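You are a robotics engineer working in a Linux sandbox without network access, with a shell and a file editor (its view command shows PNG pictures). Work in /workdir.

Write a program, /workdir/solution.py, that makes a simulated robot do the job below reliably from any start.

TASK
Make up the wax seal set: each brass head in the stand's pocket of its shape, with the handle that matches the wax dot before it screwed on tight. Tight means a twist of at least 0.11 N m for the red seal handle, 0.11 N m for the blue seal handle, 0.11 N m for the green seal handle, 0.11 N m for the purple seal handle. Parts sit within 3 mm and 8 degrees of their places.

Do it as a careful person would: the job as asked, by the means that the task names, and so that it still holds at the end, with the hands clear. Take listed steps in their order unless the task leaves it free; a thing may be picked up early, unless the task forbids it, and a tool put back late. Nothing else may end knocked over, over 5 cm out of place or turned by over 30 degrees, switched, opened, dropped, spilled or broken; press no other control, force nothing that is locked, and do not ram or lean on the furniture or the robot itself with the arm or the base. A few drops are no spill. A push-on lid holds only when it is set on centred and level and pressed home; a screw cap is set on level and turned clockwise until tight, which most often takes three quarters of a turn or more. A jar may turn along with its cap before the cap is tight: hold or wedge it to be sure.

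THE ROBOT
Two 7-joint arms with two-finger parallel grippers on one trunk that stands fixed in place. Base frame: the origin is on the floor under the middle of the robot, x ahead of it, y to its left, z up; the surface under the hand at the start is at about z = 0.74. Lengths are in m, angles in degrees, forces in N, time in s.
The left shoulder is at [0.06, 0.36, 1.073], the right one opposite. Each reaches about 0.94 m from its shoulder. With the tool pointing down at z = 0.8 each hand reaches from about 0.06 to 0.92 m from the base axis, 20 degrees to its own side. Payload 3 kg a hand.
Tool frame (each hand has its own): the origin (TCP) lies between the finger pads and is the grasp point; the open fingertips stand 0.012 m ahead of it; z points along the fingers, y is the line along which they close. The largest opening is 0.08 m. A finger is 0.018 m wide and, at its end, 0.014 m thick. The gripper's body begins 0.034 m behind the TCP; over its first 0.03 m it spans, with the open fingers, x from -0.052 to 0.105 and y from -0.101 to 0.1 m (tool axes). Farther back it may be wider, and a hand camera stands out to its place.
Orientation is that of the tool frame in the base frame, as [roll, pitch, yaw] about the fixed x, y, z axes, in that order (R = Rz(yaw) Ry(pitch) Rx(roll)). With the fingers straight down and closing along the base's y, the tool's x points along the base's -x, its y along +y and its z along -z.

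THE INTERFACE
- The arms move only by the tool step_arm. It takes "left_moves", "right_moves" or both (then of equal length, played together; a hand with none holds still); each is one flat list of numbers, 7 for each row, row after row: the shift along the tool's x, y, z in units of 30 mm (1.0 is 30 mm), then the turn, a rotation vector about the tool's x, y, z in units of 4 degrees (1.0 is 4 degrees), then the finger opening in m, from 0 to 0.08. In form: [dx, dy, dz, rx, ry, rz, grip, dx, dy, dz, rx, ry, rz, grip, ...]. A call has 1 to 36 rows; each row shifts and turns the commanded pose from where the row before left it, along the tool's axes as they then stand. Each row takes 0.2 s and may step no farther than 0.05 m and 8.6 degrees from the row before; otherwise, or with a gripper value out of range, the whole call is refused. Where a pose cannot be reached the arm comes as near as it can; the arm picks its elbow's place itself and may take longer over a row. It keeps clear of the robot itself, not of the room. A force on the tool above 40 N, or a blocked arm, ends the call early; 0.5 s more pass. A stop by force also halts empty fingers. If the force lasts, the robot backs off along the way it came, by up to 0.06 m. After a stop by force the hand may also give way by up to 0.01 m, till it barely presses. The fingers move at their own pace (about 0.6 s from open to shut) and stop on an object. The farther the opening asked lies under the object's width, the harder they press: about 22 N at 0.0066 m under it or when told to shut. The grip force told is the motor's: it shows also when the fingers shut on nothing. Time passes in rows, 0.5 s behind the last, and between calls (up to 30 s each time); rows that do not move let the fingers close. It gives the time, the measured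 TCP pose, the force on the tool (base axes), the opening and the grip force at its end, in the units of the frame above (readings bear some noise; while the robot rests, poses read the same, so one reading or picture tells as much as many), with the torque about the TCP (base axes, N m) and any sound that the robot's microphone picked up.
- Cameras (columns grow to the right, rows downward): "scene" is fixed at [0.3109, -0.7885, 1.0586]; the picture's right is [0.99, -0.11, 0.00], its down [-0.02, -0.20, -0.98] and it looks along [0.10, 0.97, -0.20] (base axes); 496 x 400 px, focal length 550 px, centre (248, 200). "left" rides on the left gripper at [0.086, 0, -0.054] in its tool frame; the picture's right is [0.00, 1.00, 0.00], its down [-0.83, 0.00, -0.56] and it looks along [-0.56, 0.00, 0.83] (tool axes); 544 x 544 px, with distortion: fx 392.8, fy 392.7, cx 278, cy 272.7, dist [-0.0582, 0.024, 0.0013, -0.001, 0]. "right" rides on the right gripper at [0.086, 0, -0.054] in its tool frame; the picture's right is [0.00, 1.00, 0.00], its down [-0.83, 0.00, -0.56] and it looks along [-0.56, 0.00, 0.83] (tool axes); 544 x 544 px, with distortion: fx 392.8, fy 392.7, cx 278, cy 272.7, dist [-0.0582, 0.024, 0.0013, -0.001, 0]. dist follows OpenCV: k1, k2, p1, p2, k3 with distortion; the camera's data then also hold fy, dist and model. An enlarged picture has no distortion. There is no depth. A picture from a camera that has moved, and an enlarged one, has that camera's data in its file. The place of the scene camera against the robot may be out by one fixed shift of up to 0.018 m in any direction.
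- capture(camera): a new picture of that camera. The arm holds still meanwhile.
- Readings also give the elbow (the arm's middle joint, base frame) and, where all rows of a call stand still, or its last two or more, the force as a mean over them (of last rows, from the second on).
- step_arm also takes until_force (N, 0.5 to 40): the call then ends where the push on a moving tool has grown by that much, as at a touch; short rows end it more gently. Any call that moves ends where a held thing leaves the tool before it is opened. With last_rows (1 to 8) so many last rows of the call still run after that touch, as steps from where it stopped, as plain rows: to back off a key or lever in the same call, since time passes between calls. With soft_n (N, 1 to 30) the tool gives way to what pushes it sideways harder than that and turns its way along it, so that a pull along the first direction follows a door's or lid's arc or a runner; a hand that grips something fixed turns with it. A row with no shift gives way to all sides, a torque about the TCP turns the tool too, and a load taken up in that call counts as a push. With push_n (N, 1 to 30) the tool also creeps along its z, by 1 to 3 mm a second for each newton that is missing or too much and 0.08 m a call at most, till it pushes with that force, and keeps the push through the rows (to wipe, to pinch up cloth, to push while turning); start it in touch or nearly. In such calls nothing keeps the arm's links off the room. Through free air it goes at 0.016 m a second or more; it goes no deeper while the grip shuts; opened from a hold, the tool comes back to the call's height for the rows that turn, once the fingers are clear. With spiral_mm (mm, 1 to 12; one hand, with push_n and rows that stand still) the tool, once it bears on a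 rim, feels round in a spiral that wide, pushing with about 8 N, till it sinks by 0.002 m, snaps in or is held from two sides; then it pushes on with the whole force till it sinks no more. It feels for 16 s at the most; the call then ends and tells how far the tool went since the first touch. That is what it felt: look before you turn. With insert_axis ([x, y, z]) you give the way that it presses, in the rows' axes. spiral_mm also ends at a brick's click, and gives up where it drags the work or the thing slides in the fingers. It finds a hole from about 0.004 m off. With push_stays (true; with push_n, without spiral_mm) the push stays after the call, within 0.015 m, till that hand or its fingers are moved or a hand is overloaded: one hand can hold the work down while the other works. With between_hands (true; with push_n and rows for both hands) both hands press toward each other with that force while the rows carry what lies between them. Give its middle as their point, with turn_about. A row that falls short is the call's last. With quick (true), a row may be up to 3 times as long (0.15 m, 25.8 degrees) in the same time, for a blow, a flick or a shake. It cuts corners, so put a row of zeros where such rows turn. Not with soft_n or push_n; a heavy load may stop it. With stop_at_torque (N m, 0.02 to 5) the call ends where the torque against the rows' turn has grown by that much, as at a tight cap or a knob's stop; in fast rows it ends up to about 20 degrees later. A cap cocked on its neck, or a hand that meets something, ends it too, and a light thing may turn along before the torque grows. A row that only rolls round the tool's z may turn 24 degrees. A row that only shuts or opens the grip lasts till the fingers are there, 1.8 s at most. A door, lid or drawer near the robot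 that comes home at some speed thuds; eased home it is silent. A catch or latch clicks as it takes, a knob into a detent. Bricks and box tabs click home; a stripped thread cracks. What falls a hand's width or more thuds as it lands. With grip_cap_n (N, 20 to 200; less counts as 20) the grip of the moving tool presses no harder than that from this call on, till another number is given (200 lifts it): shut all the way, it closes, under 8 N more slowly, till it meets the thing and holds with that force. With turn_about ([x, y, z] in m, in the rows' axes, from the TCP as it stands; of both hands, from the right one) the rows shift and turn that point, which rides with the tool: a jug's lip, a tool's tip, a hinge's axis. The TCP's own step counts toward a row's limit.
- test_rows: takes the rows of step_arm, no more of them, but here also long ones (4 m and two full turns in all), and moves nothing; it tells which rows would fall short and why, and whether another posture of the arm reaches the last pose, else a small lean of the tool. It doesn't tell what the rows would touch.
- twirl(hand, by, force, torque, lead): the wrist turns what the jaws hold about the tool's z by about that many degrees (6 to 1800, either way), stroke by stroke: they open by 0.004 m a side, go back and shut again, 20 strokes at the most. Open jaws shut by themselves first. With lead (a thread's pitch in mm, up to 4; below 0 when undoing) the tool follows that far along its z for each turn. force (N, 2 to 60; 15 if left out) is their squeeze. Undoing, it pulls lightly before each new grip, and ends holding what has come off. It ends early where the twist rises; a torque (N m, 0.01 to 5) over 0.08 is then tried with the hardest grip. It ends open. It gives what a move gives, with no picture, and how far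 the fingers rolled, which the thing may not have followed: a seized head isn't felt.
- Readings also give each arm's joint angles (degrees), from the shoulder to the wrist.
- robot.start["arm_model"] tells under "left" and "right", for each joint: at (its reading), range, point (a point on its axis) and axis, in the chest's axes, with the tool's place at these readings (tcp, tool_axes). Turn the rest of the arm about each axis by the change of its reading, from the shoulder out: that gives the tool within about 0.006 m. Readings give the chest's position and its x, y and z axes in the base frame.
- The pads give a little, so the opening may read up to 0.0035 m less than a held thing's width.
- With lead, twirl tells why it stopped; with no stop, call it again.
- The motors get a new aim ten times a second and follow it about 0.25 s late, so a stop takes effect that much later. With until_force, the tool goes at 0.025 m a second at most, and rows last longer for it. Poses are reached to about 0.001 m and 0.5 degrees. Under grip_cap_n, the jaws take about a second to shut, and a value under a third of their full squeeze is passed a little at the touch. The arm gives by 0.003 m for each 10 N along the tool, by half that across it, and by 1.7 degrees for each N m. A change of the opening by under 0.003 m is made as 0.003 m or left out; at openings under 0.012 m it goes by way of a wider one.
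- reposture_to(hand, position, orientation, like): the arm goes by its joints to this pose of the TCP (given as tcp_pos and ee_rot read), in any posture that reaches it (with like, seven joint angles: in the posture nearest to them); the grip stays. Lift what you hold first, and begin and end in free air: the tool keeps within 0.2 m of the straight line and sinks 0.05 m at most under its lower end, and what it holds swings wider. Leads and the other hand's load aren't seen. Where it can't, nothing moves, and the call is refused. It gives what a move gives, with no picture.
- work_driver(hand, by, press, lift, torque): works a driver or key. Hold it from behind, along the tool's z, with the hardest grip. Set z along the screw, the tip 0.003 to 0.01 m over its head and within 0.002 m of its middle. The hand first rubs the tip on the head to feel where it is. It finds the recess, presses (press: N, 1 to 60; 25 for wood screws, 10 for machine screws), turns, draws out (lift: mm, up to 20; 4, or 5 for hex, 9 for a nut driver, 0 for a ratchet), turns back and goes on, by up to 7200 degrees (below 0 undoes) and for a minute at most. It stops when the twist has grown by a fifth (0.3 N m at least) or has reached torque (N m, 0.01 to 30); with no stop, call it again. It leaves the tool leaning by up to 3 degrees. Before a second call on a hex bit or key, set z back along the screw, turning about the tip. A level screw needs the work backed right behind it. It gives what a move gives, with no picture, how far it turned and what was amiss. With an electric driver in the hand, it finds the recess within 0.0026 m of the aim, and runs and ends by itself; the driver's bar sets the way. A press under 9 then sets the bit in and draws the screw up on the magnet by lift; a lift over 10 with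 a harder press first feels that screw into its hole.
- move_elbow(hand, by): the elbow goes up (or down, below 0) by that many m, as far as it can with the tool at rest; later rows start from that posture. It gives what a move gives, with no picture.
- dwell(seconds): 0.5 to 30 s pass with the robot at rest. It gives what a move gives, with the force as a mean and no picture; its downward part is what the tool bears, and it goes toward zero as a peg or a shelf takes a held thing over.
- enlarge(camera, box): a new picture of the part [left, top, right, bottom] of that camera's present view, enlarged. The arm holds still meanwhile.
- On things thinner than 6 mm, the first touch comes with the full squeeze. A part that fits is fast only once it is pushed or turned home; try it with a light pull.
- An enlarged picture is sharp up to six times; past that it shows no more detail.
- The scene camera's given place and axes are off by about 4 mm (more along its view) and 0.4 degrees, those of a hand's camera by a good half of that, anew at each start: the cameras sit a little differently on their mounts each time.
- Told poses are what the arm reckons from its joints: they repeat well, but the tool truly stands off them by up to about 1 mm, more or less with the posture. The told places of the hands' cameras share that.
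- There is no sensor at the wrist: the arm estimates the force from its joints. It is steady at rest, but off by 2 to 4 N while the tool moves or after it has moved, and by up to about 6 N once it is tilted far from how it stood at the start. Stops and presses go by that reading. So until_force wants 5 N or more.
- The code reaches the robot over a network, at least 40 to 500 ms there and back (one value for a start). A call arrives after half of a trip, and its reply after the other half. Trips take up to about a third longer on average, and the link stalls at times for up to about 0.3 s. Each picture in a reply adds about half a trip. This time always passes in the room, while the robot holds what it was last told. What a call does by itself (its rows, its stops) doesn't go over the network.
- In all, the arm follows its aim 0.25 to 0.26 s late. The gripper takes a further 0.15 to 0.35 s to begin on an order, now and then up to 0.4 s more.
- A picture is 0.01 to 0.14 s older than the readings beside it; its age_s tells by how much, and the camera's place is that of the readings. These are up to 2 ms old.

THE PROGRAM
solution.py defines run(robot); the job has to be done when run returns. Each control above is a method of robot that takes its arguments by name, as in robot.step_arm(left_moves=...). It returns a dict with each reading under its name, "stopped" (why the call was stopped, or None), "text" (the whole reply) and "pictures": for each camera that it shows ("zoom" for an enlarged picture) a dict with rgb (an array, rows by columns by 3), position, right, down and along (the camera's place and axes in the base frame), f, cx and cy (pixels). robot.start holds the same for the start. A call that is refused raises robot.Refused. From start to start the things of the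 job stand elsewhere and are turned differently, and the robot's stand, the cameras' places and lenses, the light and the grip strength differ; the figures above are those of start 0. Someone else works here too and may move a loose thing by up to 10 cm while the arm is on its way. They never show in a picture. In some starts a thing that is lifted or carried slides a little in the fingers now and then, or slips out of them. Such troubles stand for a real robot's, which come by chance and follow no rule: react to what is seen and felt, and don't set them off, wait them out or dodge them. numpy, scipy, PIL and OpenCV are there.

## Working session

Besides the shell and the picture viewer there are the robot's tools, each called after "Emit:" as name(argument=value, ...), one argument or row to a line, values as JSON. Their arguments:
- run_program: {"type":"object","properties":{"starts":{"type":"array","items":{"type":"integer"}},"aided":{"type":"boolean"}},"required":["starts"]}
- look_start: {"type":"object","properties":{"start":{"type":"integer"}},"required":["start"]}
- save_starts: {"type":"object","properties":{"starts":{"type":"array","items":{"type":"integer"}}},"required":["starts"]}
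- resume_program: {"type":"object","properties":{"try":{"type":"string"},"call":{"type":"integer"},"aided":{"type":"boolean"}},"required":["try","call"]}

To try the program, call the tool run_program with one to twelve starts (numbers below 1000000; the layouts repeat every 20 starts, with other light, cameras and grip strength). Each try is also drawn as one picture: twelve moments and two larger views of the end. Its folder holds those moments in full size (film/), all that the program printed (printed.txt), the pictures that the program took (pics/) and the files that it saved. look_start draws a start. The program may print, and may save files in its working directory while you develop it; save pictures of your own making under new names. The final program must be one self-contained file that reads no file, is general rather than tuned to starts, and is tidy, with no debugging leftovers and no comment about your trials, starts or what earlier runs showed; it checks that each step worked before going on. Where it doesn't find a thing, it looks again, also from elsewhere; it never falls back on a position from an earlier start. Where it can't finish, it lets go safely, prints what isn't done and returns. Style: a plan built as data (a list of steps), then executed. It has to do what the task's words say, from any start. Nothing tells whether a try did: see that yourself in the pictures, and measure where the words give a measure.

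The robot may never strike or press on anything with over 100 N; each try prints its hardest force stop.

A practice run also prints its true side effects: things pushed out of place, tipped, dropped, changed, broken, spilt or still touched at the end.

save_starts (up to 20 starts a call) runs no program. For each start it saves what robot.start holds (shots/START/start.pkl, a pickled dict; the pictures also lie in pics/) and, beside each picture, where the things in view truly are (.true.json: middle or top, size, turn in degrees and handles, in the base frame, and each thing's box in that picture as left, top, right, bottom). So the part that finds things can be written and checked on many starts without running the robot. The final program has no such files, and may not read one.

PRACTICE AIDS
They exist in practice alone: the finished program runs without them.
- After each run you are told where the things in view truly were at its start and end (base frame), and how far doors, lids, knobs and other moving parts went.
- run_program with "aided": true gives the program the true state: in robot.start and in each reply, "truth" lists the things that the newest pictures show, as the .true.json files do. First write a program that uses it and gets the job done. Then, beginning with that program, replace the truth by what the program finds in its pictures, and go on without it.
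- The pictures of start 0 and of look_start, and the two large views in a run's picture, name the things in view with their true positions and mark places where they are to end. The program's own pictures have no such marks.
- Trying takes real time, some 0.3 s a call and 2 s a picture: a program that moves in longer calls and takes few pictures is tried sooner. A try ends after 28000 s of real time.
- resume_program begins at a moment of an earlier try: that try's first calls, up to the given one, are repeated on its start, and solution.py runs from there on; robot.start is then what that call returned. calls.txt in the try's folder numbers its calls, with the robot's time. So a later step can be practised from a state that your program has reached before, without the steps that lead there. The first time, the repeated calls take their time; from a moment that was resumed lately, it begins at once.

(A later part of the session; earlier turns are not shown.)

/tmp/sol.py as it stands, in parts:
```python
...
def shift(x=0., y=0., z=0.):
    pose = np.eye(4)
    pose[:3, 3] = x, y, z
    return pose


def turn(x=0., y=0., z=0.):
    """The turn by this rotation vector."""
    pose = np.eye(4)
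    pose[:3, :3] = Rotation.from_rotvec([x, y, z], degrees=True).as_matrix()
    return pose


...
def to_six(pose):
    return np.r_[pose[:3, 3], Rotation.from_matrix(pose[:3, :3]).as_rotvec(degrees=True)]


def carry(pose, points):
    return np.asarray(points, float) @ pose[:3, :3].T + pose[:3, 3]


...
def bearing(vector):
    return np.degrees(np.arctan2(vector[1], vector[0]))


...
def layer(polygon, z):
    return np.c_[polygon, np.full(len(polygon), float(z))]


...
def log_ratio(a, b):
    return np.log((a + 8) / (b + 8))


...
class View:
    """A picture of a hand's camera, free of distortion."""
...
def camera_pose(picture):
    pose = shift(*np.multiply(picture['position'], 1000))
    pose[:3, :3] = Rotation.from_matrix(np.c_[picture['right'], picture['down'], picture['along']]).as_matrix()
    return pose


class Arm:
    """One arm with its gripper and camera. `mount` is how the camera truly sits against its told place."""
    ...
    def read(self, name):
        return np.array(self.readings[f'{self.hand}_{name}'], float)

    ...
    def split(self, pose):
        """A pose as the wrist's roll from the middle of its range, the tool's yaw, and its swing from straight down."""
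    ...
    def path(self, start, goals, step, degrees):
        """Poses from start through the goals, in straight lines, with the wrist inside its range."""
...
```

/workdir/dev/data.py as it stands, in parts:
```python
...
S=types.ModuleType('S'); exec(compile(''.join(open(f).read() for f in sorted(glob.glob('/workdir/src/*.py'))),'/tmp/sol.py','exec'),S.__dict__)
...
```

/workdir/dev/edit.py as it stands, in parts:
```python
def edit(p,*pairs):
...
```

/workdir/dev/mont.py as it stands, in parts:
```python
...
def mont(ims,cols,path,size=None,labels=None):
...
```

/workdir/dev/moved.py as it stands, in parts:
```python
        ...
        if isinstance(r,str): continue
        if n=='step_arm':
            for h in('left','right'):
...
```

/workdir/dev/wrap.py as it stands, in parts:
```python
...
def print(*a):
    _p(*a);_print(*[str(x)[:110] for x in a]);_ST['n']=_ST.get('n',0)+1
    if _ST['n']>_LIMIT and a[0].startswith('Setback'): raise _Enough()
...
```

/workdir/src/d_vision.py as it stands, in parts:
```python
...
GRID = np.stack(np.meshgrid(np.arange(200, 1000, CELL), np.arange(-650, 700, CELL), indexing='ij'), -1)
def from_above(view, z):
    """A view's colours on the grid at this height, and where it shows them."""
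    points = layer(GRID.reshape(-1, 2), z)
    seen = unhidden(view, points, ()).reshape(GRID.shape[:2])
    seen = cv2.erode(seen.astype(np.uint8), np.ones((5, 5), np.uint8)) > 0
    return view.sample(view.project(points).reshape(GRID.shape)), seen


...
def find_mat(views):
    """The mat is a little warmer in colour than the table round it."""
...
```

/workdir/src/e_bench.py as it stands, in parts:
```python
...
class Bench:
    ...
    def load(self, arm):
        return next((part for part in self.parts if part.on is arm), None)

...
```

View /workdir/runs/021_start51/film.png

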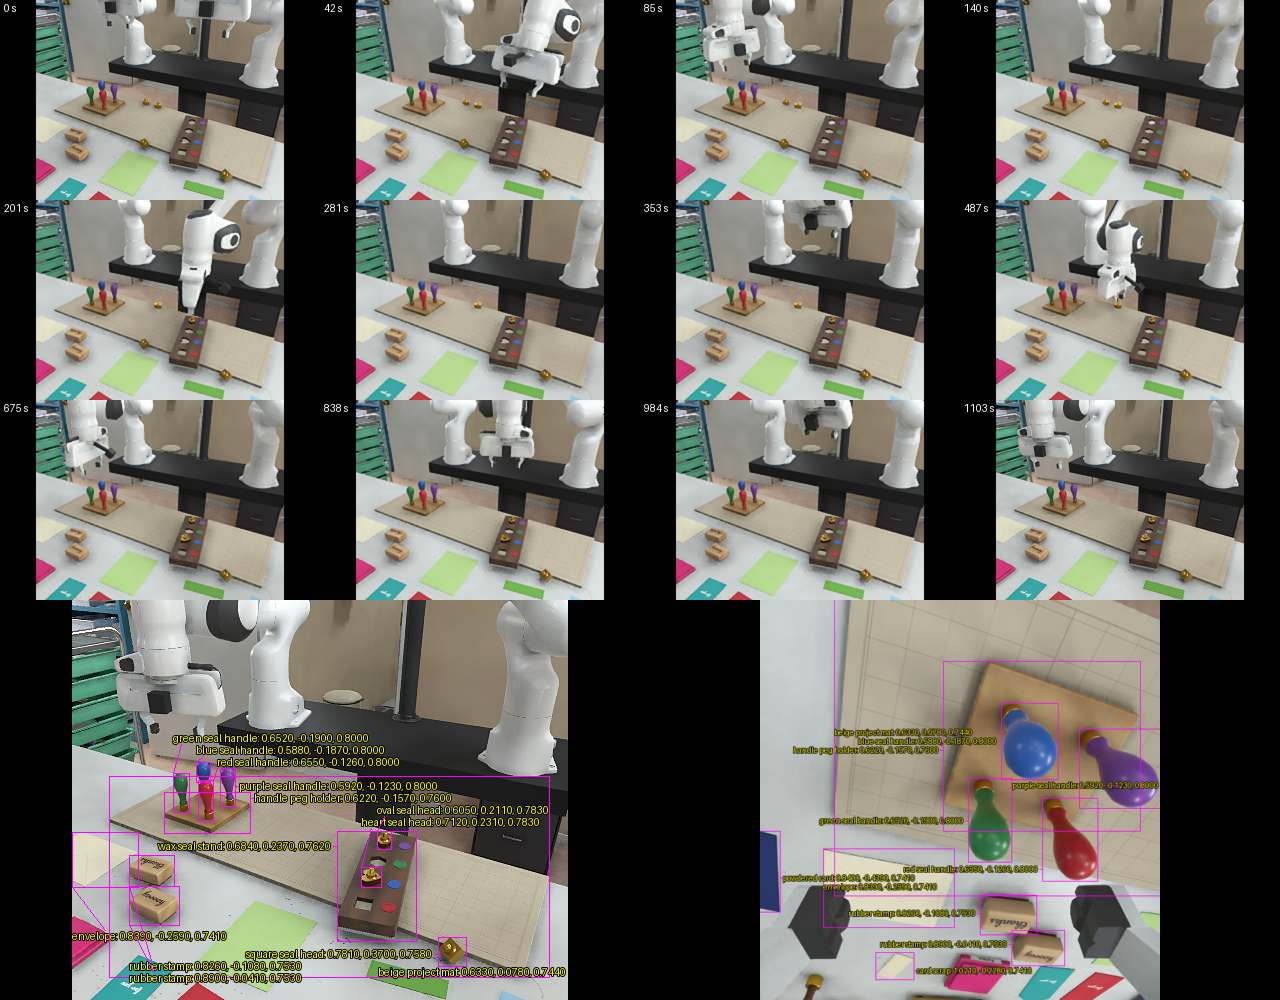

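```bash
cd /workdir && cat dev/replay.py dev/data.py; ls dev; ls runs; ls runs/021_start51 runs/021_start51/pics | head -30; cat dev/mont.py
```

```text
"""Replays a recorded run with that run's own solution.py, and stores the arguments of each follow/recognise call."""
import sys,glob,pickle,types,copy,os,re
import numpy as np,cv2
class Done(BaseException): pass
class Fake:
    class Refused(Exception): pass
    def __init__(s,d):
        s.log=pickle.load(open(d+'/log.pkl','rb'));s.start=s.log[0][2];s.i=0
        s.pics=sorted(glob.glob(d+'/pics/*_zoom.png'),key=lambda f:int(os.path.basename(f).split('_')[0]));s.k=0
    def __getattr__(s,n):
        def f(**k):
            s.i+=1
            if s.i>=len(s.log): raise Done()
            m,_,r=s.log[s.i]
            if m!=n: print('diverged at',s.i,m,n);raise Done()
            if isinstance(r,str): raise s.Refused(r)
            r=copy.deepcopy(r)
            if n=='enlarge': r['pictures']['zoom']['rgb']=cv2.imread(s.pics[s.k])[...,::-1].copy();r['pictures']['zoom']['file']=s.pics[s.k];s.k+=1
            return r
        return f
def freeze(t): return (t.name,t.kind,None if t.pose is None else t.pose.copy())
def replay(d):
    M=types.ModuleType('M');exec(compile(open(d+'/solution.py').read(),d+'/solution.py','exec'),M.__dict__);M._ST['offline']=True;M._print=lambda *a:None
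    rb=Fake(d);cases=[];vi=M.View.__init__
    def init(s,p,a): vi(s,p,a);s.pic={k:v for k,v in p.items() if k!='rgb'};s.op=a.opening;s.tool=a.pose
    M.View.__init__=init
    def vs(views): return [(v.pic,v.arm.hand,v.arm.mount.copy(),v.op,v.tool) for v in views]
    def tr(): return copy.deepcopy(M._ST['R'].truth)
    fo,re_,fi=M.follow,M.recognise,M.fit
    def follow(t,views,others,*a,**k):
        r=fo(t,views,others,*a,**k);cases.append(dict(fn='follow',call=rb.i,thing=freeze(t),views=vs(views),others=[freeze(o) for o in others],args=a,kw=k,out=r,truth=tr()));return r
    def recognise(things,views,place,others):
        r=re_(things,views,place,others);cases.append(dict(fn='recognise',call=rb.i,things=[t.name for t in things],views=vs(views),place=place,others=[freeze(o) for o in others],out=(r[0],r[1] and r[1].name,r[2]),truth=tr()));return r
    def fit(solid,views,guess,*a,**k):
        v=vs(views);r=fi(solid,views,guess,*a,**k)
        if k.get('calibrate'): cases.append(dict(fn='calib',call=rb.i,views=v,guess=guess,out=r,truth=tr()))
        if sys._getframe(1).f_code.co_name in('check','measure','thread_left'):
            L=sys._getframe(1).f_locals;cases.append(dict(fn=sys._getframe(1).f_code.co_name.replace('measure','check'),call=rb.i,thing=freeze(L.get('part') or L.get('handle')),views=v,others=[freeze(o) for o in a[1]],args=a[:1],kw=k,out=r,truth=tr()))
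        return r
    M.follow,M.recognise,M.fit=follow,recognise,fit
    try: M.run(rb)
    except Done: pass
    pickle.dump(cases,open(d+'/cases.pkl','wb'));return M,cases
if __name__=='__main__':
    for d in sys.argv[1:]: M,c=replay(d);print(d,len(c),len(M._TR))
import sys,glob,pickle,types; sys.path.insert(0,'/workdir/dev')
from mont import mont
import numpy as np,cv2
np.set_printoptions(precision=2,suppress=True,linewidth=200)
S=types.ModuleType('S'); exec(compile(''.join(open(f).read() for f in sorted(glob.glob('/workdir/src/*.py'))),'/tmp/sol.py','exec'),S.__dict__)
open('/tmp/sol.py','w').write(''.join(open(f).read() for f in sorted(glob.glob('/workdir/src/*.py'))))
def sets(): return sorted(glob.glob('/workdir/runs/01[12]_start*'),key=lambda s:int(s.split('start')[1]))
def load(d):
    log=pickle.load(open(d+'/log.pkl','rb'));tags,truth=pickle.load(open(d+'/tags.pkl','rb'))
    rb=types.SimpleNamespace(start=log[0][2]);arms={h:S.Arm(rb,h,dict(rb.start)) for h in('left','right')};V={}
    for tag,i,h,T,op in tags:
        v=S.View(log[i][2]['pictures']['zoom'],arms[h]);v.tool=T;v.opening=op;v.fingers=S.Thing('f',S.Solid([S.box(*c.T) for c in S.finger_boxes(op)])).put(T);v.raw=log[i][2]['pictures']['zoom']['rgb'];V.setdefault(tag.replace(' seal',''),[]).append(v)
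    return V,{k.replace(' seal',''):t for k,t in truth.items()},arms

_SOL={}
def thing(f):
    n,kind,P=f;w=n.split()[0]
    if n not in _SOL: _SOL[n]=S.StandSolid() if n=='stand' else S.DOT if n=='wax dot' else S.DOT if n=='peg' else S.PEG_HOLDER if n=='holder' else S.head_solid(w) if 'head' in n else S.handle_solid(w)
    return S.Thing(n,_SOL[n],kind,S.SYMMETRY.get(w,0)).put(P)
def views(c,arm=None):
    out=[]
    for pic,hand,mount,op,tool in c['views']:
        arm=arm or types.SimpleNamespace(hand=hand,mount=mount.copy());arm.opening=op;arm.pose=tool
        v=S.View(dict(pic,rgb=cv2.imread('/workdir/runs/'+pic['file'].split('runs/')[-1])[...,::-1]),arm);v.tool=tool;out.append(v)
    return out
def cases(pat):
    out=[]
    for d in sorted(glob.glob('/workdir/runs/'+pat)):
        for c in pickle.load(open(d+'/cases.pkl','rb')): c['run']=d.split('/')[-1];out.append(c)
    return out
def draw(v,items,others=(),gain=1):
    im=(v.rgb*gain).clip(0,255).astype(np.uint8).copy()
    for (solid,P),col in zip(items,((255,0,255),(0,255,0),(0,255,255))):
        p,n,m=S.visible_outline(solid,v,P,others)
        for q in v.project(S.carry(P,p)): cv2.circle(im,tuple(np.round(q*16).astype(int)),12,col,-1,cv2.LINE_AA,4)
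    return im
base.py
build.sh
collect.py
data.py
drops.py
e1.py
e2.py
e3.py
e4.py
e5.py
e6.py
e7.py
e8.py
edit.py
m1.py
m2.py
m3.py
m4.py
maps.py
mont.py
moved.py
psim.py
pstuck.py
rec.py
rel.py
replay.py
servo.py
side.py
stat.py
t1.py
t10.py
t11.py
t12.py
t13.py
t14.py
t15.py
t16.py
t17.py
t2.py
t3.py
t4.py
t5.py
t6.py
t7.py
t8.py
t9.py
wrap.py
002_start0
003_start12
004_start12
005_start12
006_start12
007_start12
008_start12
009_start12
010_start12
011_start0
011_start1
012_start22
012_start24
012_start25
012_start26
012_start29
012_start31
012_start33
012_start35
012_start37
012_start38
013_start20
014_start12
015_start12
015_start30
016_start1
016_start12
017_start0
017_start12
017_start24
017_start30
017_start31
017_start33
018_start22
018_start25
018_start26
018_start29
018_start35
018_start37
018_start38
019_start0
019_start1
019_start22
019_start25
019_start31
019_start33
019_start35
019_start37
020_start14
020_start15
020_start16
020_start18
020_start19
020_start21
020_start3
020_start4
020_start6
020_start7
020_start8
020_start9
021_start40
021_start41
021_start42
021_start43
021_start44
021_start45
021_start46
021_start47
021_start48
021_start49
021_start50
021_start51
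runs/021_start51:
calls.txt
film
film.png
log.pkl
pics
printed.txt
solution.py
trace.txt

runs/021_start51/pics:
000_left.json
000_left.png
000_right.json
000_right.png
000_scene.json
000_scene.png
004_zoom.json
004_zoom.png
006_zoom.json
006_zoom.png
010_zoom.json
010_zoom.png
013_zoom.json
013_zoom.png
016_zoom.json
016_zoom.png
018_zoom.json
018_zoom.png
021_zoom.json
import cv2,numpy as np
def mont(ims,cols,path,size=None,labels=None):
    out=[]
    for i,im in enumerate(ims):
        if im.ndim==2: im=np.dstack([im]*3)
        im=np.ascontiguousarray(im[...,::-1]).astype(np.uint8)
        S=size or 544
        k=S/max(im.shape[:2]); im=cv2.resize(im,None,fx=k,fy=k,interpolation=cv2.INTER_AREA)
        im=cv2.copyMakeBorder(im[:S,:S],0,max(0,S-im.shape[0]),0,max(0,S-im.shape[1]),0)
        if labels: cv2.putText(im,str(labels[i]),(4,16),0,0.5,(0,0,255),1,cv2.LINE_AA)
        out.append(im)
    while len(out)%cols: out.append(np.zeros_like(out[0]))
    cv2.imwrite(path,np.vstack([np.hstack(out[i:i+cols]) for i in range(0,len(out),cols)]))
import pickle
def load(run,name='shots.pkl'):
    import glob
    S=pickle.load(open(glob.glob(f'/workdir/runs/{run}*/{name}')[0],'rb'))
    D={}
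    for t,r in S:
        for c,p in r['pictures'].items():
            p=dict(p); p['r']={k:v for k,v in r.items() if k!='pictures'}; D[t]=p
    return D
```

```bash
cd /workdir && ls shots | head -30; ls shots/11 shots/11/pics; python3 - <<'E'
import json,glob
for s in range(20):
    T={}
    for f in glob.glob(f'shots/{s}/pics/*.true.json'):
        j=json.load(open(f))
        for t in (j if isinstance(j,list) else j.get('things')): T[t['name']]=t
    m=T.get('beige project mat');h=T.get('handle peg holder');st=T.get('wax seal stand')
    print(s,m and (m['centre'],m['yaw']),h and (h['centre'],h['yaw']), [k for k in T if 'table' in k or 'desk' in k])
print(m)
E
```

```text
0
1
10
11
12
13
14
15
16
17
18
19
2
3
4
5
6
7
8
9
shots/11:
pics
start.pkl

shots/11/pics:
000_left.json
000_left.png
000_left.true.json
000_right.json
000_right.png
000_right.true.json
000_scene.json
000_scene.png
000_scene.true.json
0 ([0.518, -0.038, 0.744], -96.0) ([0.494, -0.272, 0.76], -96.0) []
1 ([0.503, -0.023, 0.744], -96.0) ([0.48, -0.257, 0.76], -96.0) []
2 ([0.604, 0.018, 0.744], -85.0) ([0.625, -0.216, 0.76], -85.0) []
3 ([0.554, -0.015, 0.744], -93.0) ([0.543, -0.25, 0.76], -93.0) []
4 ([0.459, -0.035, 0.744], -91.0) ([0.456, -0.27, 0.76], -91.0) []
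5 ([0.447, -0.049, 0.744], -93.0) ([0.433, -0.283, 0.76], -93.0) []
6 ([0.59, -0.005, 0.744], -95.0) ([0.57, -0.239, 0.76], -95.0) []
7 None ([0.455, -0.157, 0.76], -91.0) []
8 ([0.584, -0.062, 0.744], -95.0) ([0.562, -0.296, 0.76], -95.0) []
9 ([0.49, -0.003, 0.744], -95.0) ([0.471, -0.238, 0.76], -95.0) []
10 ([0.613, 0.002, 0.744], -91.0) ([0.609, -0.233, 0.76], -91.0) []
11 ([0.633, 0.078, 0.744], -93.0) ([0.622, -0.157, 0.76], -93.0) []
12 ([0.5, 0.05, 0.744], -86.0) ([0.517, -0.185, 0.76], -86.0) []
13 ([0.607, 0.064, 0.744], -89.0) ([0.612, -0.171, 0.76], -89.0) []
14 None ([0.454, -0.267, 0.76], -93.0) []
15 ([0.54, 0.088, 0.744], -84.0) ([0.563, -0.146, 0.76], -84.0) []
16 ([0.508, -0.012, 0.744], -88.0) ([0.517, -0.247, 0.76], -88.0) []
17 ([0.574, -0.006, 0.744], -94.0) ([0.557, -0.241, 0.76], -94.0) []
18 ([0.584, 0.051, 0.744], -94.0) ([0.569, -0.183, 0.76], -94.0) []
19 ([0.49, 0.159, 0.744], -86.0) ([0.506, -0.075, 0.76], -86.0) []
{'name': 'beige project mat', 'centre': [0.49, 0.159, 0.744], 'size': [0.78, 0.235, 0.009], 'yaw': -86.0, 'tilt': 0, 'foot_top_z': [0.74, 0.749], 'box': [-5, -6, 529, 258]}
```

```bash
cd /workdir && cat > dev/surv.py <<'E'
"""First-survey views (and the stand close views) of all runs that still have pictures, with true mat."""
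from data import *
import json,os
def truemat(s):
    T={}
    for f in glob.glob(f'/workdir/shots/{s%20}/pics/*.true.json'):
        j=json.load(open(f))
        for t in (j if isinstance(j,list) else j.get('things')): T[t['name']]=t
    h=T['handle peg holder'];m=T.get('beige project mat')
    if m: 
        d=np.subtract(h['centre'],m['centre']);return S.shift(m['centre'][0]*1e3,m['centre'][1]*1e3,749)@S.turn(z=S.bearing(d)+180)
    return S.shift(h['centre'][0]*1e3,h['centre'][1]*1e3,749)@S.turn(z=h['yaw']+180)@S.shift(235)
def zooms(d,n=12):
    log=pickle.load(open(d+'/log.pkl','rb'));rb=types.SimpleNamespace(start=log[0][2]);rd=dict(rb.start)
    arms={h:S.Arm(rb,h,rd) for h in('left','right')}
    pics=sorted(glob.glob(d+'/pics/*_zoom.png'),key=lambda f:int(os.path.basename(f).split('_')[0]));V=[]
    for m,k,r in log[1:]:
        if m=='step_arm' and not isinstance(r,str): rd.update(r)
        if m=='enlarge':
            p=dict(r['pictures']['zoom'],rgb=cv2.imread(pics[len(V)])[...,::-1].copy());V.append(S.View(p,arms[k['camera']]))
            if len(V)==n: break
    return V
def runs(): return [d for d in sorted(glob.glob('/workdir/runs/0*')) if os.path.exists(d+'/log.pkl') and glob.glob(d+'/pics/*_zoom.png') and int(d.split('/')[-1][:3])>=17]
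if __name__=='__main__':
    for d in runs():
        s=int(d.split('start')[1]);V=zooms(d,4);e=S.to_six(S.inv(truemat(s))@S.find_mat(V));print(d.split('/')[-1],e[[0,1,5]].round(1),end=' | ')
E
cd dev && OMP_NUM_THREADS=1 python3 surv.py
```

```text
017_start0 [ 3.   0.3 -0.1] | 017_start12 [-0.8  3.1  0.4] | 017_start24 [-0.   1.   0.2] | 017_start30 [-1.  2. -0.] | 017_start31 [ 1.1 -2.  -0.8] | 017_start33 [ 3.  -1.1 -0.2] | 018_start22 [1.2 1.9 0.4] | 018_start25 [ 2.1 -1.9 -0.1] | 018_start26 [3.  0.3 0.4] | 018_start29 [0.8 2.1 0.1] | 018_start35 [-0.2 -2.   0.4] | 018_start37 [0.9 2.1 0.1] | 018_start38 [-2.  -0.1  1.2] | 019_start0 [ 3.   0.3 -0.1] | 019_start1 [-0.   0.   0.1] | 019_start22 [1.2 1.9 0.4] | 019_start25 [ 2.1 -1.9 -0.1] | 019_start31 [ 1.1 -2.  -0.8] | 019_start33 [ 3.  -1.1 -0.2] | 019_start35 [-0.2 -2.   0.4] | 019_start37 [0.9 2.1 0.1] | 020_start14 [ 0.5 -3.7 -0. ] | 020_start15 [-0.2 -2.  -0.1] | 020_start16 [ 1.1  2.  -0.7] | 020_start18 [-230.7  237.7    0.2] | 020_start19 [ 0.9 -1.1  0.1] | 020_start21 [-0.   0.   0.1] | 020_start3 [ 1.1 -2.9 -0.3] | 020_start4 [ 0.  -2.   0.2] | 020_start6 [ 0.   0.  -0.1] | 020_start7 [ 1.1 -1.9 -0. ] | 020_start8 [3.  0.3 0.9] | 020_start9 [ 0.8  2.1 -0.4] | 021_start40 [3.  0.3 0.4] | 021_start41 [-0.3  3.   0.1] | 021_start42 [ 0.9 -1.1  0.4] | 021_start43 [-1.9 -3.1  0.2] | 021_start44 [ 0.  -2.  -0.3] | 021_start45 [-0.9 -2.1  0.4] | 021_start46 [ 0.   0.  -0.1] | 021_start47 [ 1.1 -1.9 -0. ] | 021_start48 [-3.  -0.3 -0.1] | 021_start49 [-1.7 -4.1  0.1] | 021_start50 [ 2.1 -4.  -0. ] | 021_start51 [-238.3  236.1    0.2] | 
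```

```bash
cd /workdir/dev && OMP_NUM_THREADS=1 python3 - <<'E'
from surv import *
V=zooms('/workdir/runs/021_start51',12)
mont([v.rgb for v in V[:6]],3,'/workdir/v/s51.png',size=480)
E
```

```text
(no output)
```

View /workdir/v/s51.png

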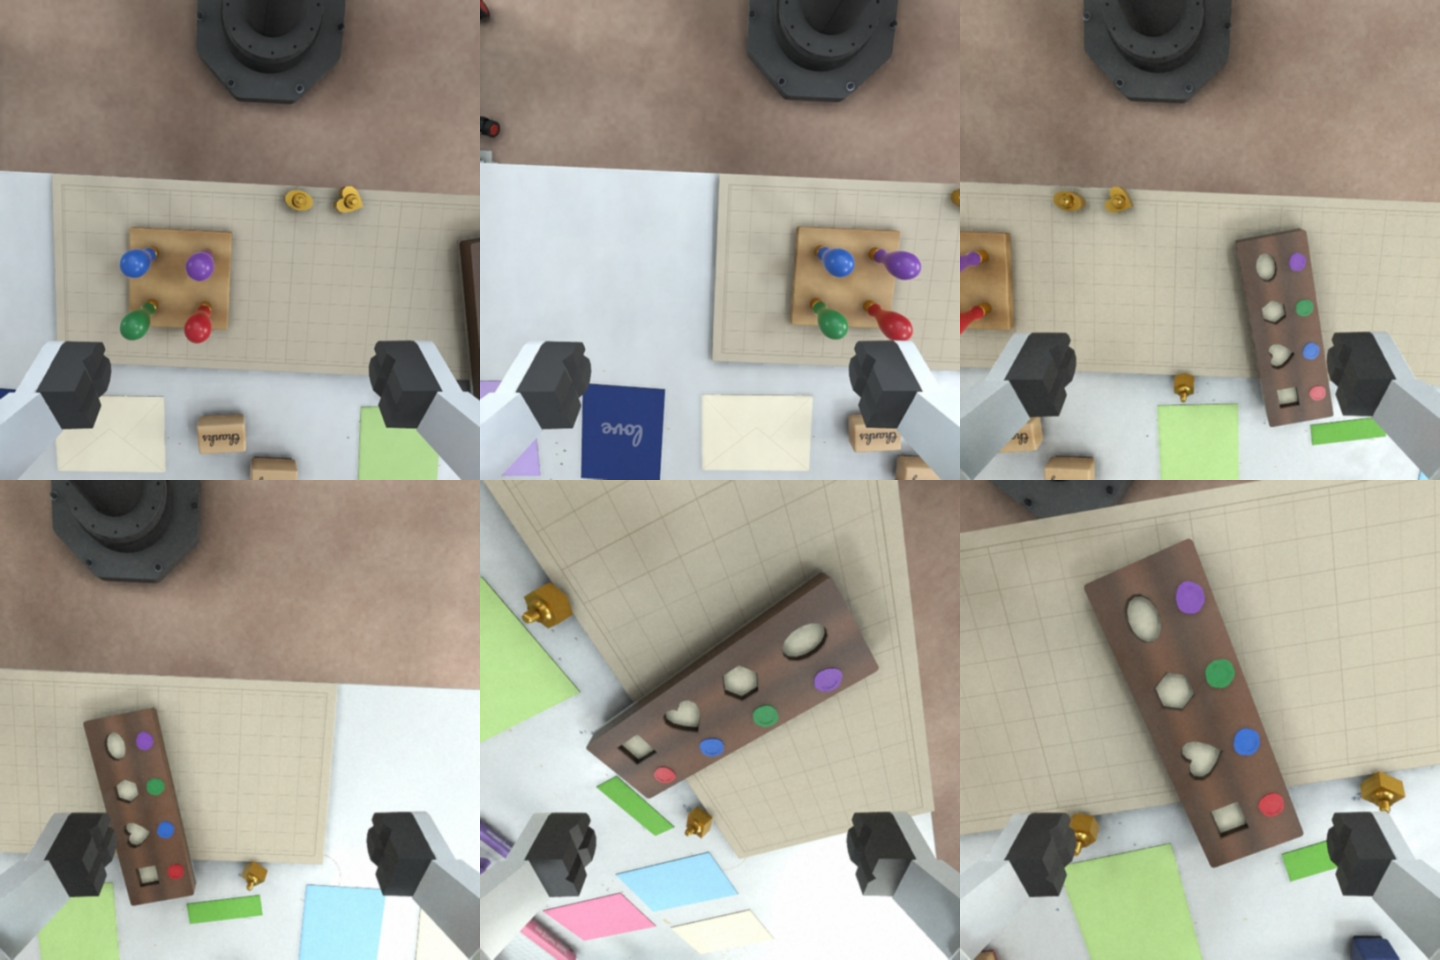

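```bash
cd /workdir/dev && OMP_NUM_THREADS=1 python3 - <<'E'
from surv import *
seen=set()
for d in runs():
    s=int(d.split('start')[1])
    if s in seen: continue
    seen.add(s);V=zooms(d,4);M=truemat(s);own=S.carry(S.inv(M),S.layer(S.GRID.reshape(-1,2),749)).reshape(*S.GRID.shape[:2],3);x,y=own[...,0],own[...,1]
    out=[]
    for v in V[1::2]:
        c,ok=S.from_above(v,749)
        for m in ((abs(x)<380)&(abs(y)<110),(abs(x)>400)&(abs(y)<110),(y>130)&(y<200)):
            k=np.median(c[ok&m],0);out.append('%3.0f %5.2f %5.2f'%(k[1],S.log_ratio(k[0],k[1]),S.log_ratio(k[1],k[2])))
    print('%2d'%s,' | '.join(out))
E
```

```text
 0 134  0.06  0.13 | 166 -0.02  0.01 |  68  0.16  0.14 | 238  0.04  0.10 | 255 -0.00  0.00 | 189  0.12  0.11
12 162 -0.01  0.06 | 218 -0.09 -0.04 | 106  0.08  0.06 | 190  0.02  0.08 | 254 -0.00 -0.00 | 112  0.12  0.07
24 161  0.01  0.08 | 206 -0.06 -0.03 |  83  0.13  0.09 | 143 -0.01  0.07 | 226 -0.08 -0.05 | 124  0.09  0.05
30 128  0.10  0.12 | 203 -0.01 -0.00 |  98  0.18  0.11 | 137  0.07  0.14 | 183 -0.00  0.01 | 105  0.18  0.12
31 177  0.04  0.15 | 220 -0.03  0.04 | 128  0.13  0.15 | 169  0.05  0.10 | 231 -0.02 -0.01 | 132  0.15  0.10
33 169  0.05  0.09 | 213 -0.03 -0.03 | 116  0.14  0.09 | 169  0.00  0.08 | 220 -0.06 -0.03 | 118  0.11  0.07
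22 144  0.01  0.06 | 179 -0.07 -0.05 | 108  0.10  0.06 | 155 -0.02  0.07 | 214 -0.09 -0.05 | 114  0.08  0.05
25 171  0.09  0.14 | 239  0.01  0.04 | nan   nan   nan | 154  0.06  0.14 | 229 -0.02  0.01 | 147  0.13  0.11
26 158  0.03  0.10 | 229 -0.05 -0.01 | 113  0.13  0.10 | 172  0.03  0.09 | 224 -0.04 -0.02 | 117  0.13  0.09
29 127  0.01  0.11 | 162 -0.06 -0.01 |  33 -0.03  0.03 | 166  0.06  0.13 | 225 -0.01  0.02 | 118  0.17  0.13
35 162 -0.02  0.07 | 222 -0.10 -0.05 | 101  0.08  0.06 | 152  0.04  0.11 | 209 -0.03 -0.01 |  79  0.15  0.10
37 176  0.04  0.11 | 239 -0.04  0.00 | 115  0.14  0.11 | 154  0.06  0.12 | 204 -0.01  0.01 | 107  0.17  0.11
38 174  0.05  0.11 | 227 -0.03  0.00 | 108  0.14  0.11 | 163  0.04  0.12 | 207 -0.03  0.01 | 105  0.15  0.12
 1 144  0.05  0.11 | 182 -0.04 -0.01 |  76  0.13  0.08 | 172  0.08  0.14 | 226  0.01  0.02 | 116  0.17  0.11
14 151 -0.15  0.02 | 209 -0.23 -0.09 |  55 -0.25 -0.08 | 114  0.08  0.16 | 166  0.01  0.03 |  96  0.19  0.14
15 176  0.04  0.04 | 225 -0.05 -0.06 | 108  0.14  0.04 | 165  0.00  0.08 | 233 -0.06 -0.03 |  94  0.09  0.07
16 135 -0.01  0.04 | 189 -0.11 -0.07 | 107  0.06  0.05 | 149  0.03  0.12 | 216 -0.05  0.00 |  88  0.12  0.12
18 171  0.03  0.09 | 241 -0.04 -0.02 | 128  0.13  0.09 | 168  0.03  0.10 | 212 -0.04 -0.02 | 121  0.13  0.09
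19 133 -0.00  0.05 | 185 -0.08 -0.06 |  88  0.10  0.05 | 174  0.00  0.05 | 221 -0.07 -0.07 |  87  0.12  0.06
21 149  0.06  0.07 | 185 -0.01 -0.03 |  74  0.17  0.09 | 177  0.04  0.08 | 236 -0.03 -0.02 | 120  0.17  0.10
 3 161  0.02  0.10 | 198 -0.05 -0.01 | 123  0.10  0.09 | 154  0.01  0.12 | 211 -0.05  0.01 | 121  0.11  0.11
 4 148  0.07  0.16 | 186 -0.01  0.04 |  66  0.17  0.15 | 138  0.06  0.15 | 208 -0.01  0.02 | 109  0.16  0.12
 6 144  0.05  0.12 | 180 -0.03  0.01 |  85  0.14  0.12 | 165  0.05  0.12 | 214 -0.02  0.00 | 118  0.16  0.11
 7 164  0.03  0.07 | 204 -0.07 -0.04 |  70  0.08  0.06 | 163  0.08  0.14 | 218  0.01  0.03 | 113  0.19  0.15
 8 176  0.08  0.12 | 243 -0.01  0.00 | 116  0.17  0.12 | 168  0.05  0.13 | 223 -0.02  0.02 | 118  0.15  0.12
 9 146  0.02  0.08 | 192 -0.06 -0.03 |  70  0.05  0.04 | 162  0.01  0.08 | 216 -0.05 -0.03 | 117  0.11  0.06
40 117  0.01  0.07 | 148 -0.06 -0.04 |  57  0.13  0.09 | 135  0.06  0.13 | 182 -0.02  0.00 |  80  0.16  0.10
41 156  0.05  0.08 | 229 -0.02 -0.03 |  71  0.15  0.08 | 158  0.05  0.12 | 206 -0.02 -0.00 | 100  0.16  0.11
42 165  0.05  0.11 | 234 -0.02  0.00 | 119  0.15  0.11 | 144  0.06  0.12 | 196 -0.01  0.01 | 101  0.16  0.11
43 165  0.03  0.09 | 206 -0.04 -0.02 | 103  0.14  0.09 | 163  0.01  0.09 | 219 -0.05 -0.02 | 109  0.13  0.09
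44 190  0.06  0.16 | 228 -0.02  0.04 |  93  0.16  0.15 | 122  0.06  0.19 | 213 -0.00  0.07 | 126  0.16  0.19
45 131  0.09  0.10 | 198 -0.01 -0.00 | nan   nan   nan | 156  0.05  0.11 | 219 -0.02 -0.00 | 129  0.14  0.10
46 162  0.08  0.13 | 225 -0.00  0.02 | 135  0.18  0.15 | 178  0.06  0.12 | 231 -0.00  0.00 | 134  0.17  0.12
47 145  0.04  0.10 | 208 -0.04 -0.00 |  49 -0.04 -0.01 | 159  0.03  0.11 | 211 -0.04 -0.01 | 118  0.13  0.10
48 147  0.08  0.14 | 191 -0.01  0.02 |  99  0.16  0.12 | 158  0.04  0.11 | 213 -0.03 -0.00 | 113  0.15  0.10
49 145  0.04  0.14 | 191 -0.04  0.02 |  42 -0.02  0.03 | 156  0.05  0.15 | 217 -0.02  0.03 | 128  0.16  0.15
50 157  0.12  0.11 | 236  0.02  0.01 | 119  0.20  0.12 | 186  0.03  0.10 | 243 -0.04 -0.01 | 129  0.13  0.09
51 181  0.03  0.08 | 223 -0.04 -0.02 | 131  0.12  0.09 | 189  0.03  0.11 | 250 -0.04  0.00 | 141  0.13  0.11
numpy/_core/fromnumeric.py:3860: RuntimeWarning: Mean of empty slice.
  return _methods._mean(a, axis=axis, dtype=dtype,
numpy/_core/_methods.py:136: RuntimeWarning: invalid value encountered in divide
  ret = um.true_divide(
```

Emit:
save_starts(
  starts=[1000,1020,1040,1060,1080,1100,1120,1140,1160,1180,1200,1220,1240,1260,1280,1300,1320,1340,1360,1380],
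)

```text
shots/1000: start.pkl, pics/000_scene.true.json, pics/000_right.true.json, pics/000_left.true.json
shots/1020: start.pkl, pics/000_scene.true.json, pics/000_right.true.json, pics/000_left.true.json
shots/1040: start.pkl, pics/000_scene.true.json, pics/000_right.true.json, pics/000_left.true.json
shots/1060: start.pkl, pics/000_scene.true.json, pics/000_right.true.json, pics/000_left.true.json
shots/1080: start.pkl, pics/000_scene.true.json, pics/000_right.true.json, pics/000_left.true.json
shots/1100: start.pkl, pics/000_scene.true.json, pics/000_right.true.json, pics/000_left.true.json
shots/1120: start.pkl, pics/000_scene.true.json, pics/000_right.true.json, pics/000_left.true.json
shots/1140: start.pkl, pics/000_scene.true.json, pics/000_right.true.json, pics/000_left.true.json
shots/1160: start.pkl, pics/000_scene.true.json, pics/000_right.true.json, pics/000_left.true.json
shots/1180: start.pkl, pics/000_scene.true.json, pics/000_right.true.json, pics/000_left.true.json
shots/1200: start.pkl, pics/000_scene.true.json, pics/000_right.true.json, pics/000_left.true.json
shots/1220: start.pkl, pics/000_scene.true.json, pics/000_right.true.json, pics/000_left.true.json
shots/1240: start.pkl, pics/000_scene.true.json, pics/000_right.true.json, pics/000_left.true.json
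shots/1260: start.pkl, pics/000_scene.true.json, pics/000_right.true.json, pics/000_left.true.json
shots/1280: start.pkl, pics/000_scene.true.json, pics/000_right.true.json, pics/000_left.true.json
shots/1300: start.pkl, pics/000_scene.true.json, pics/000_right.true.json, pics/000_left.true.json
shots/1320: start.pkl, pics/000_scene.true.json, pics/000_right.true.json, pics/000_left.true.json
shots/1340: start.pkl, pics/000_scene.true.json, pics/000_right.true.json, pics/000_left.true.json
shots/1360: start.pkl, pics/000_scene.true.json, pics/000_right.true.json, pics/000_left.true.json
shots/1380: start.pkl, pics/000_scene.true.json, pics/000_right.true.json, pics/000_left.true.json
```

```bash
cd /workdir && python3 - <<'E'
import sys;sys.path.insert(0,'dev')
from edit import edit
print(open('dev/edit.py').read())
E
cat dev/t2.py
```

```text
def edit(p,*pairs):
    p='/workdir/'+p;s=open(p).read()
    for a,b in pairs:
        if isinstance(a,tuple):
            i=s.index(a[0]);j=s.index(a[1],i) if a[1] else len(s);s=s[:i]+b+s[j:]
        else:
            assert s.count(a)==1,(p,a,s.count(a));s=s.replace(a,b)
    open(p,'w').write(s)

from data import *
import time,sys
def draw(v,solid,P,others=()):
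    im=v.rgb.clip(0,255).astype(np.uint8);p,n,m=S.visible_outline(solid,v,P,others)
    for q in v.project(S.carry(P,p)): cv2.circle(im,tuple(np.round(q).astype(int)),1,(255,0,255),-1)
    return im
if __name__=='__main__':
  ims=[];rng=np.random.default_rng(int(sys.argv[1]));aug=int(sys.argv[1])>0
  H=[S.Thing(s,S.head_solid(s),'brass',S.SYMMETRY[s]) for s in S.SHAPES];N={c:S.Thing(c,S.handle_solid(c),c) for c in S.COLOURS}
  for d in sets():
    V,T,A=load(d)
    if aug:
        G={h:np.exp(rng.uniform(-.09,.09,3)+rng.uniform(-.4,.35)) for h in A}
        for k in V:
            for v in V[k]: v.rgb=np.minimum(v.rgb*G[v.arm.hand],255).astype(np.float32)
    P=S.find_stand(V['survey']);M=S.find_mat(V['survey'])
    def err(P,t,m=360): return np.r_[P[:2,3]-np.array(t['centre'][:2])*1e3,(S.bearing(P[:3,0])-t['yaw']+m/2)%m-m/2]
    out=['%d,%d'%(abs(err(M,T['beige project mat'],180)).max(),abs(err(P,T['wax stand'])).max())]
    for h,a in A.items(): Q,s=S.fit(S.StandSolid(),[v for v in V['stand'] if v.arm is a],P,(6,6,.7,4,4,4),slide=12,calibrate=True);out.append('%.2f'%s)
    stand=S.Thing('stand',S.StandSolid()).put(Q)
    C={k:np.array(t['centre'])*1e3 for k,t in T.items() if k.endswith(' head') or k.endswith(' handle')}
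    for k in sorted(C,key=lambda k:k[-3:]):
        vs=V[k];head=k.endswith('head');kind='brass' if head else k.split()[0];t0=time.time()
        ps=[p for v in V['survey'] for p in S.patches_of(v,kind,762 if head else 805,[]) if S.norm((p.point-C[k])[:2])<25]
        s,t,p=S.recognise(H if head else [N[kind]],vs,C[k],[stand])
        if t is None: out.append('NONE '+k);continue
        e=S.carry(p,(0,0,15 if head else 39.5))-C[k]
        out.append('%s%s%s %.2f'%('' if ps else 'NOBLOB','' if t.name==k.split()[0] and S.norm(e)<2.6 and abs(S.tilt(p)-T[k]['tilt'])<2.5 else '!!!!',t.name[:3],s))
        if s<.8 : ims+=[draw(v,t.solid,p,[stand]) for v in vs]
    print(d[-2:],' '.join(out))
  if ims: mont(ims[:18],6,'../v/a.png',310)
```

```bash
cd /workdir/dev && cat > cams.py <<'E'
from data import *
import os
ims=[];L=[]
for d in sorted(glob.glob('/workdir/shots/*'),key=lambda d:int(d.split('/')[-1])):
    s=int(d.split('/')[-1])
    if s<1000: continue
    st=pickle.load(open(d+'/start.pkl','rb'))
    for h in('right','left'): ims.append(st['pictures'][h]['rgb']);L.append(f'{s} {h}')
mont(ims[:40],8,'/workdir/v/cams.png',200,L)
E
python3 cams.py
```

```text
(no output)
```

View /workdir/v/cams.png

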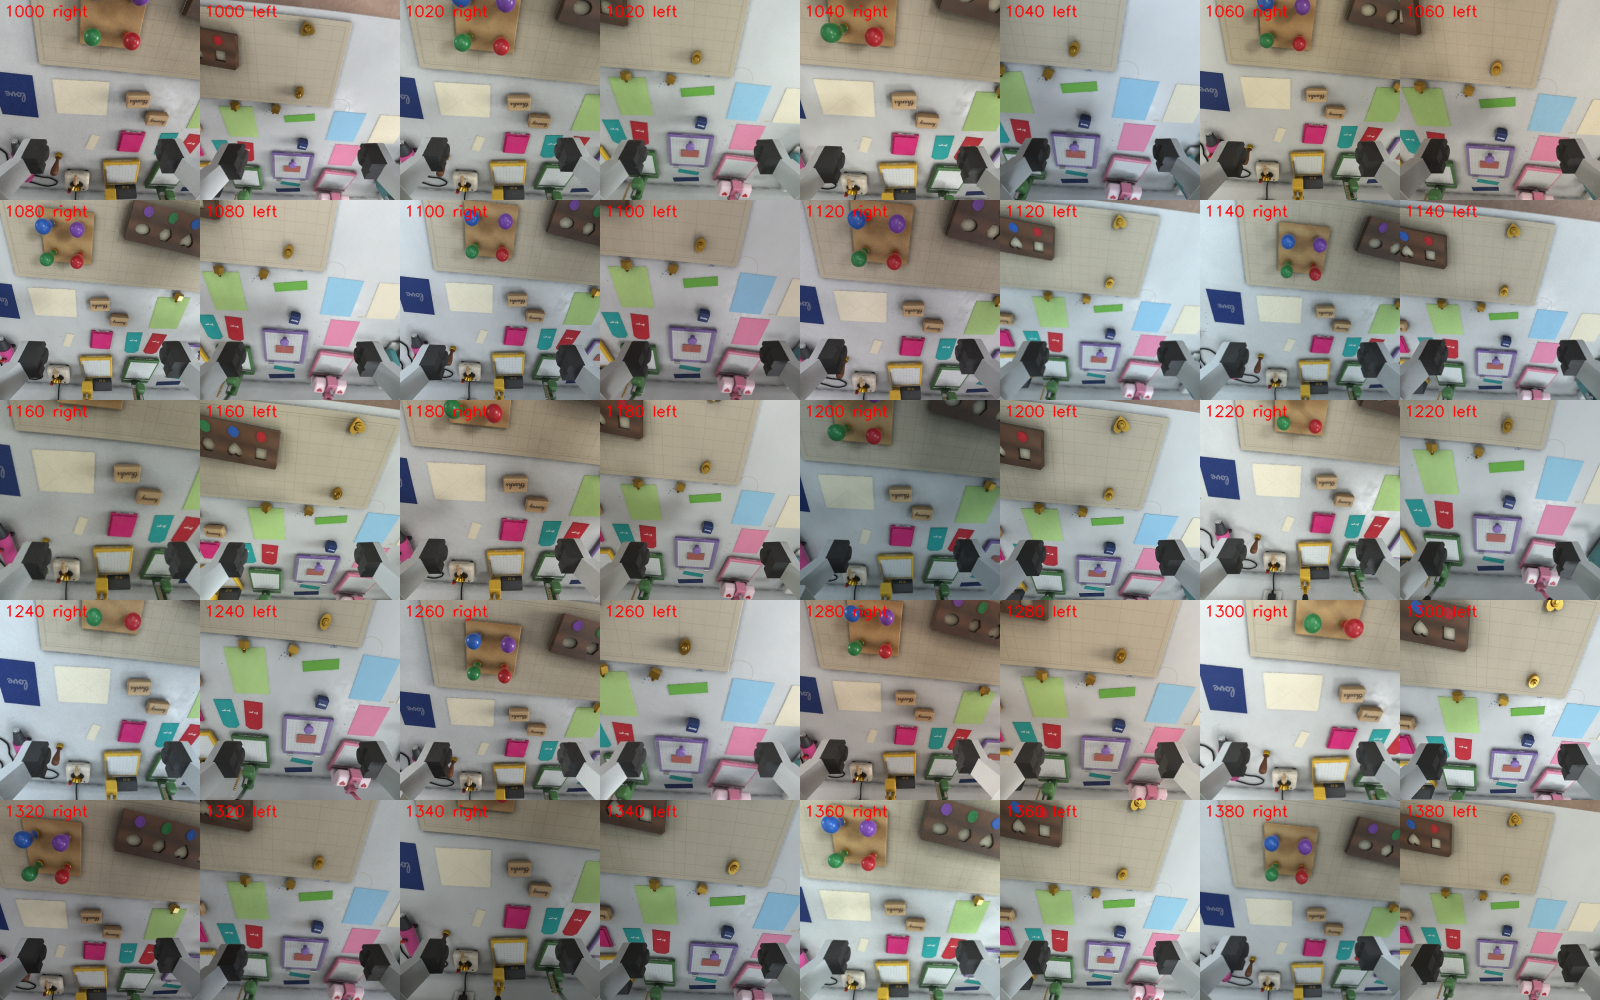

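Emit:
save_starts(
  starts=[1400,1420,1440,1460,1480,1500,1520,1540,1560,1580,1600,1620,1640,1660,1680,1700,1720,1740,1760,1780],
)

```text
shots/1400: start.pkl, pics/000_scene.true.json, pics/000_right.true.json, pics/000_left.true.json
shots/1420: start.pkl, pics/000_scene.true.json, pics/000_right.true.json, pics/000_left.true.json
shots/1440: start.pkl, pics/000_scene.true.json, pics/000_right.true.json, pics/000_left.true.json
shots/1460: start.pkl, pics/000_scene.true.json, pics/000_right.true.json, pics/000_left.true.json
shots/1480: start.pkl, pics/000_scene.true.json, pics/000_right.true.json, pics/000_left.true.json
shots/1500: start.pkl, pics/000_scene.true.json, pics/000_right.true.json, pics/000_left.true.json
shots/1520: start.pkl, pics/000_scene.true.json, pics/000_right.true.json, pics/000_left.true.json
shots/1540: start.pkl, pics/000_scene.true.json, pics/000_right.true.json, pics/000_left.true.json
shots/1560: start.pkl, pics/000_scene.true.json, pics/000_right.true.json, pics/000_left.true.json
shots/1580: start.pkl, pics/000_scene.true.json, pics/000_right.true.json, pics/000_left.true.json
shots/1600: start.pkl, pics/000_scene.true.json, pics/000_right.true.json, pics/000_left.true.json
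shots/1620: start.pkl, pics/000_scene.true.json, pics/000_right.true.json, pics/000_left.true.json
shots/1640: start.pkl, pics/000_scene.true.json, pics/000_right.true.json, pics/000_left.true.json
shots/1660: start.pkl, pics/000_scene.true.json, pics/000_right.true.json, pics/000_left.true.json
shots/1680: start.pkl, pics/000_scene.true.json, pics/000_right.true.json, pics/000_left.true.json
shots/1700: start.pkl, pics/000_scene.true.json, pics/000_right.true.json, pics/000_left.true.json
shots/1720: start.pkl, pics/000_scene.true.json, pics/000_right.true.json, pics/000_left.true.json
shots/1740: start.pkl, pics/000_scene.true.json, pics/000_right.true.json, pics/000_left.true.json
shots/1760: start.pkl, pics/000_scene.true.json, pics/000_right.true.json, pics/000_left.true.json
shots/1780: start.pkl, pics/000_scene.true.json, pics/000_right.true.json, pics/000_left.true.json
```

Emit:
save_starts(
  starts=[1800,1820,1840,1860,1880,1900,1920,1940,1960,1980,2000,2020,2040,2060,2080,2100,2120,2140,2160,2180],
)

```text
shots/1800: start.pkl, pics/000_scene.true.json, pics/000_right.true.json, pics/000_left.true.json
shots/1820: start.pkl, pics/000_scene.true.json, pics/000_right.true.json, pics/000_left.true.json
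shots/1840: start.pkl, pics/000_scene.true.json, pics/000_right.true.json, pics/000_left.true.json
shots/1860: start.pkl, pics/000_scene.true.json, pics/000_right.true.json, pics/000_left.true.json
shots/1880: start.pkl, pics/000_scene.true.json, pics/000_right.true.json, pics/000_left.true.json
shots/1900: start.pkl, pics/000_scene.true.json, pics/000_right.true.json, pics/000_left.true.json
shots/1920: start.pkl, pics/000_scene.true.json, pics/000_right.true.json, pics/000_left.true.json
shots/1940: start.pkl, pics/000_scene.true.json, pics/000_right.true.json, pics/000_left.true.json
shots/1960: start.pkl, pics/000_scene.true.json, pics/000_right.true.json, pics/000_left.true.json
shots/1980: start.pkl, pics/000_scene.true.json, pics/000_right.true.json, pics/000_left.true.json
shots/2000: start.pkl, pics/000_scene.true.json, pics/000_right.true.json, pics/000_left.true.json
shots/2020: start.pkl, pics/000_scene.true.json, pics/000_right.true.json, pics/000_left.true.json
shots/2040: start.pkl, pics/000_scene.true.json, pics/000_right.true.json, pics/000_left.true.json
shots/2060: start.pkl, pics/000_scene.true.json, pics/000_right.true.json, pics/000_left.true.json
shots/2080: start.pkl, pics/000_scene.true.json, pics/000_right.true.json, pics/000_left.true.json
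shots/2100: start.pkl, pics/000_scene.true.json, pics/000_right.true.json, pics/000_left.true.json
shots/2120: start.pkl, pics/000_scene.true.json, pics/000_right.true.json, pics/000_left.true.json
shots/2140: start.pkl, pics/000_scene.true.json, pics/000_right.true.json, pics/000_left.true.json
shots/2160: start.pkl, pics/000_scene.true.json, pics/000_right.true.json, pics/000_left.true.json
shots/2180: start.pkl, pics/000_scene.true.json, pics/000_right.true.json, pics/000_left.true.json
```

```bash
cd /workdir/dev && cat > cams.py <<'E'
from surv import *
R=[]
for d in sorted(glob.glob('/workdir/shots/*'),key=lambda d:int(d.split('/')[-1])):
    s=int(d.split('/')[-1])
    st=pickle.load(open(d+'/start.pkl','rb'));M=truemat(s)
    g=S.carry(M,S.layer(np.stack(np.meshgrid(np.arange(-370,370,8),np.arange(-105,105,8)),-1).reshape(-1,2),0))
    for h in('right','left'):
        p=st['pictures'][h];a=S.carry(S.inv(S.camera_pose(p)),g);q=(a[:,:2]/a[:,2:]*p['f']+[p['cx'],p['cy']]).astype(int);q=q[((q>10)&(q<530)).all(1)]
        if len(q)<30: continue
        im=p['rgb'].astype(np.float32);c=np.median(im[q[:,1],q[:,0]],0);nz=np.median(abs(im-cv2.GaussianBlur(im,(0,0),2))[q[:,1],q[:,0]])*1.48
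        R.append((s,h,c[1],S.log_ratio(c[0],c[1]),S.log_ratio(c[1],c[2]),nz,p['rgb']))
A=np.array([r[2:6] for r in R]);print(len(A));print(np.percentile(A,[0,1,5,50,95,99,100],axis=0))
ims=[];L=[]
for j in range(4):
    o=np.argsort(A[:,j])
    for i in list(o[:2])+list(o[-2:]): ims.append(R[i][6]);L.append('%d %s %s'%(R[i][0],R[i][1][0],A[i].round(2)))
mont(ims,4,'/workdir/v/cams.png',330,L)
E
python3 cams.py
```

```text
159
[[101.    -0.16  -0.04   1.01]
 [104.32  -0.06   0.03   1.08]
 [113.9   -0.01   0.04   1.27]
 [151.     0.05   0.11   1.91]
 [180.     0.1    0.17   3.11]
 [191.2    0.13   0.18   3.25]
 [226.     0.16   0.22   3.41]]
```

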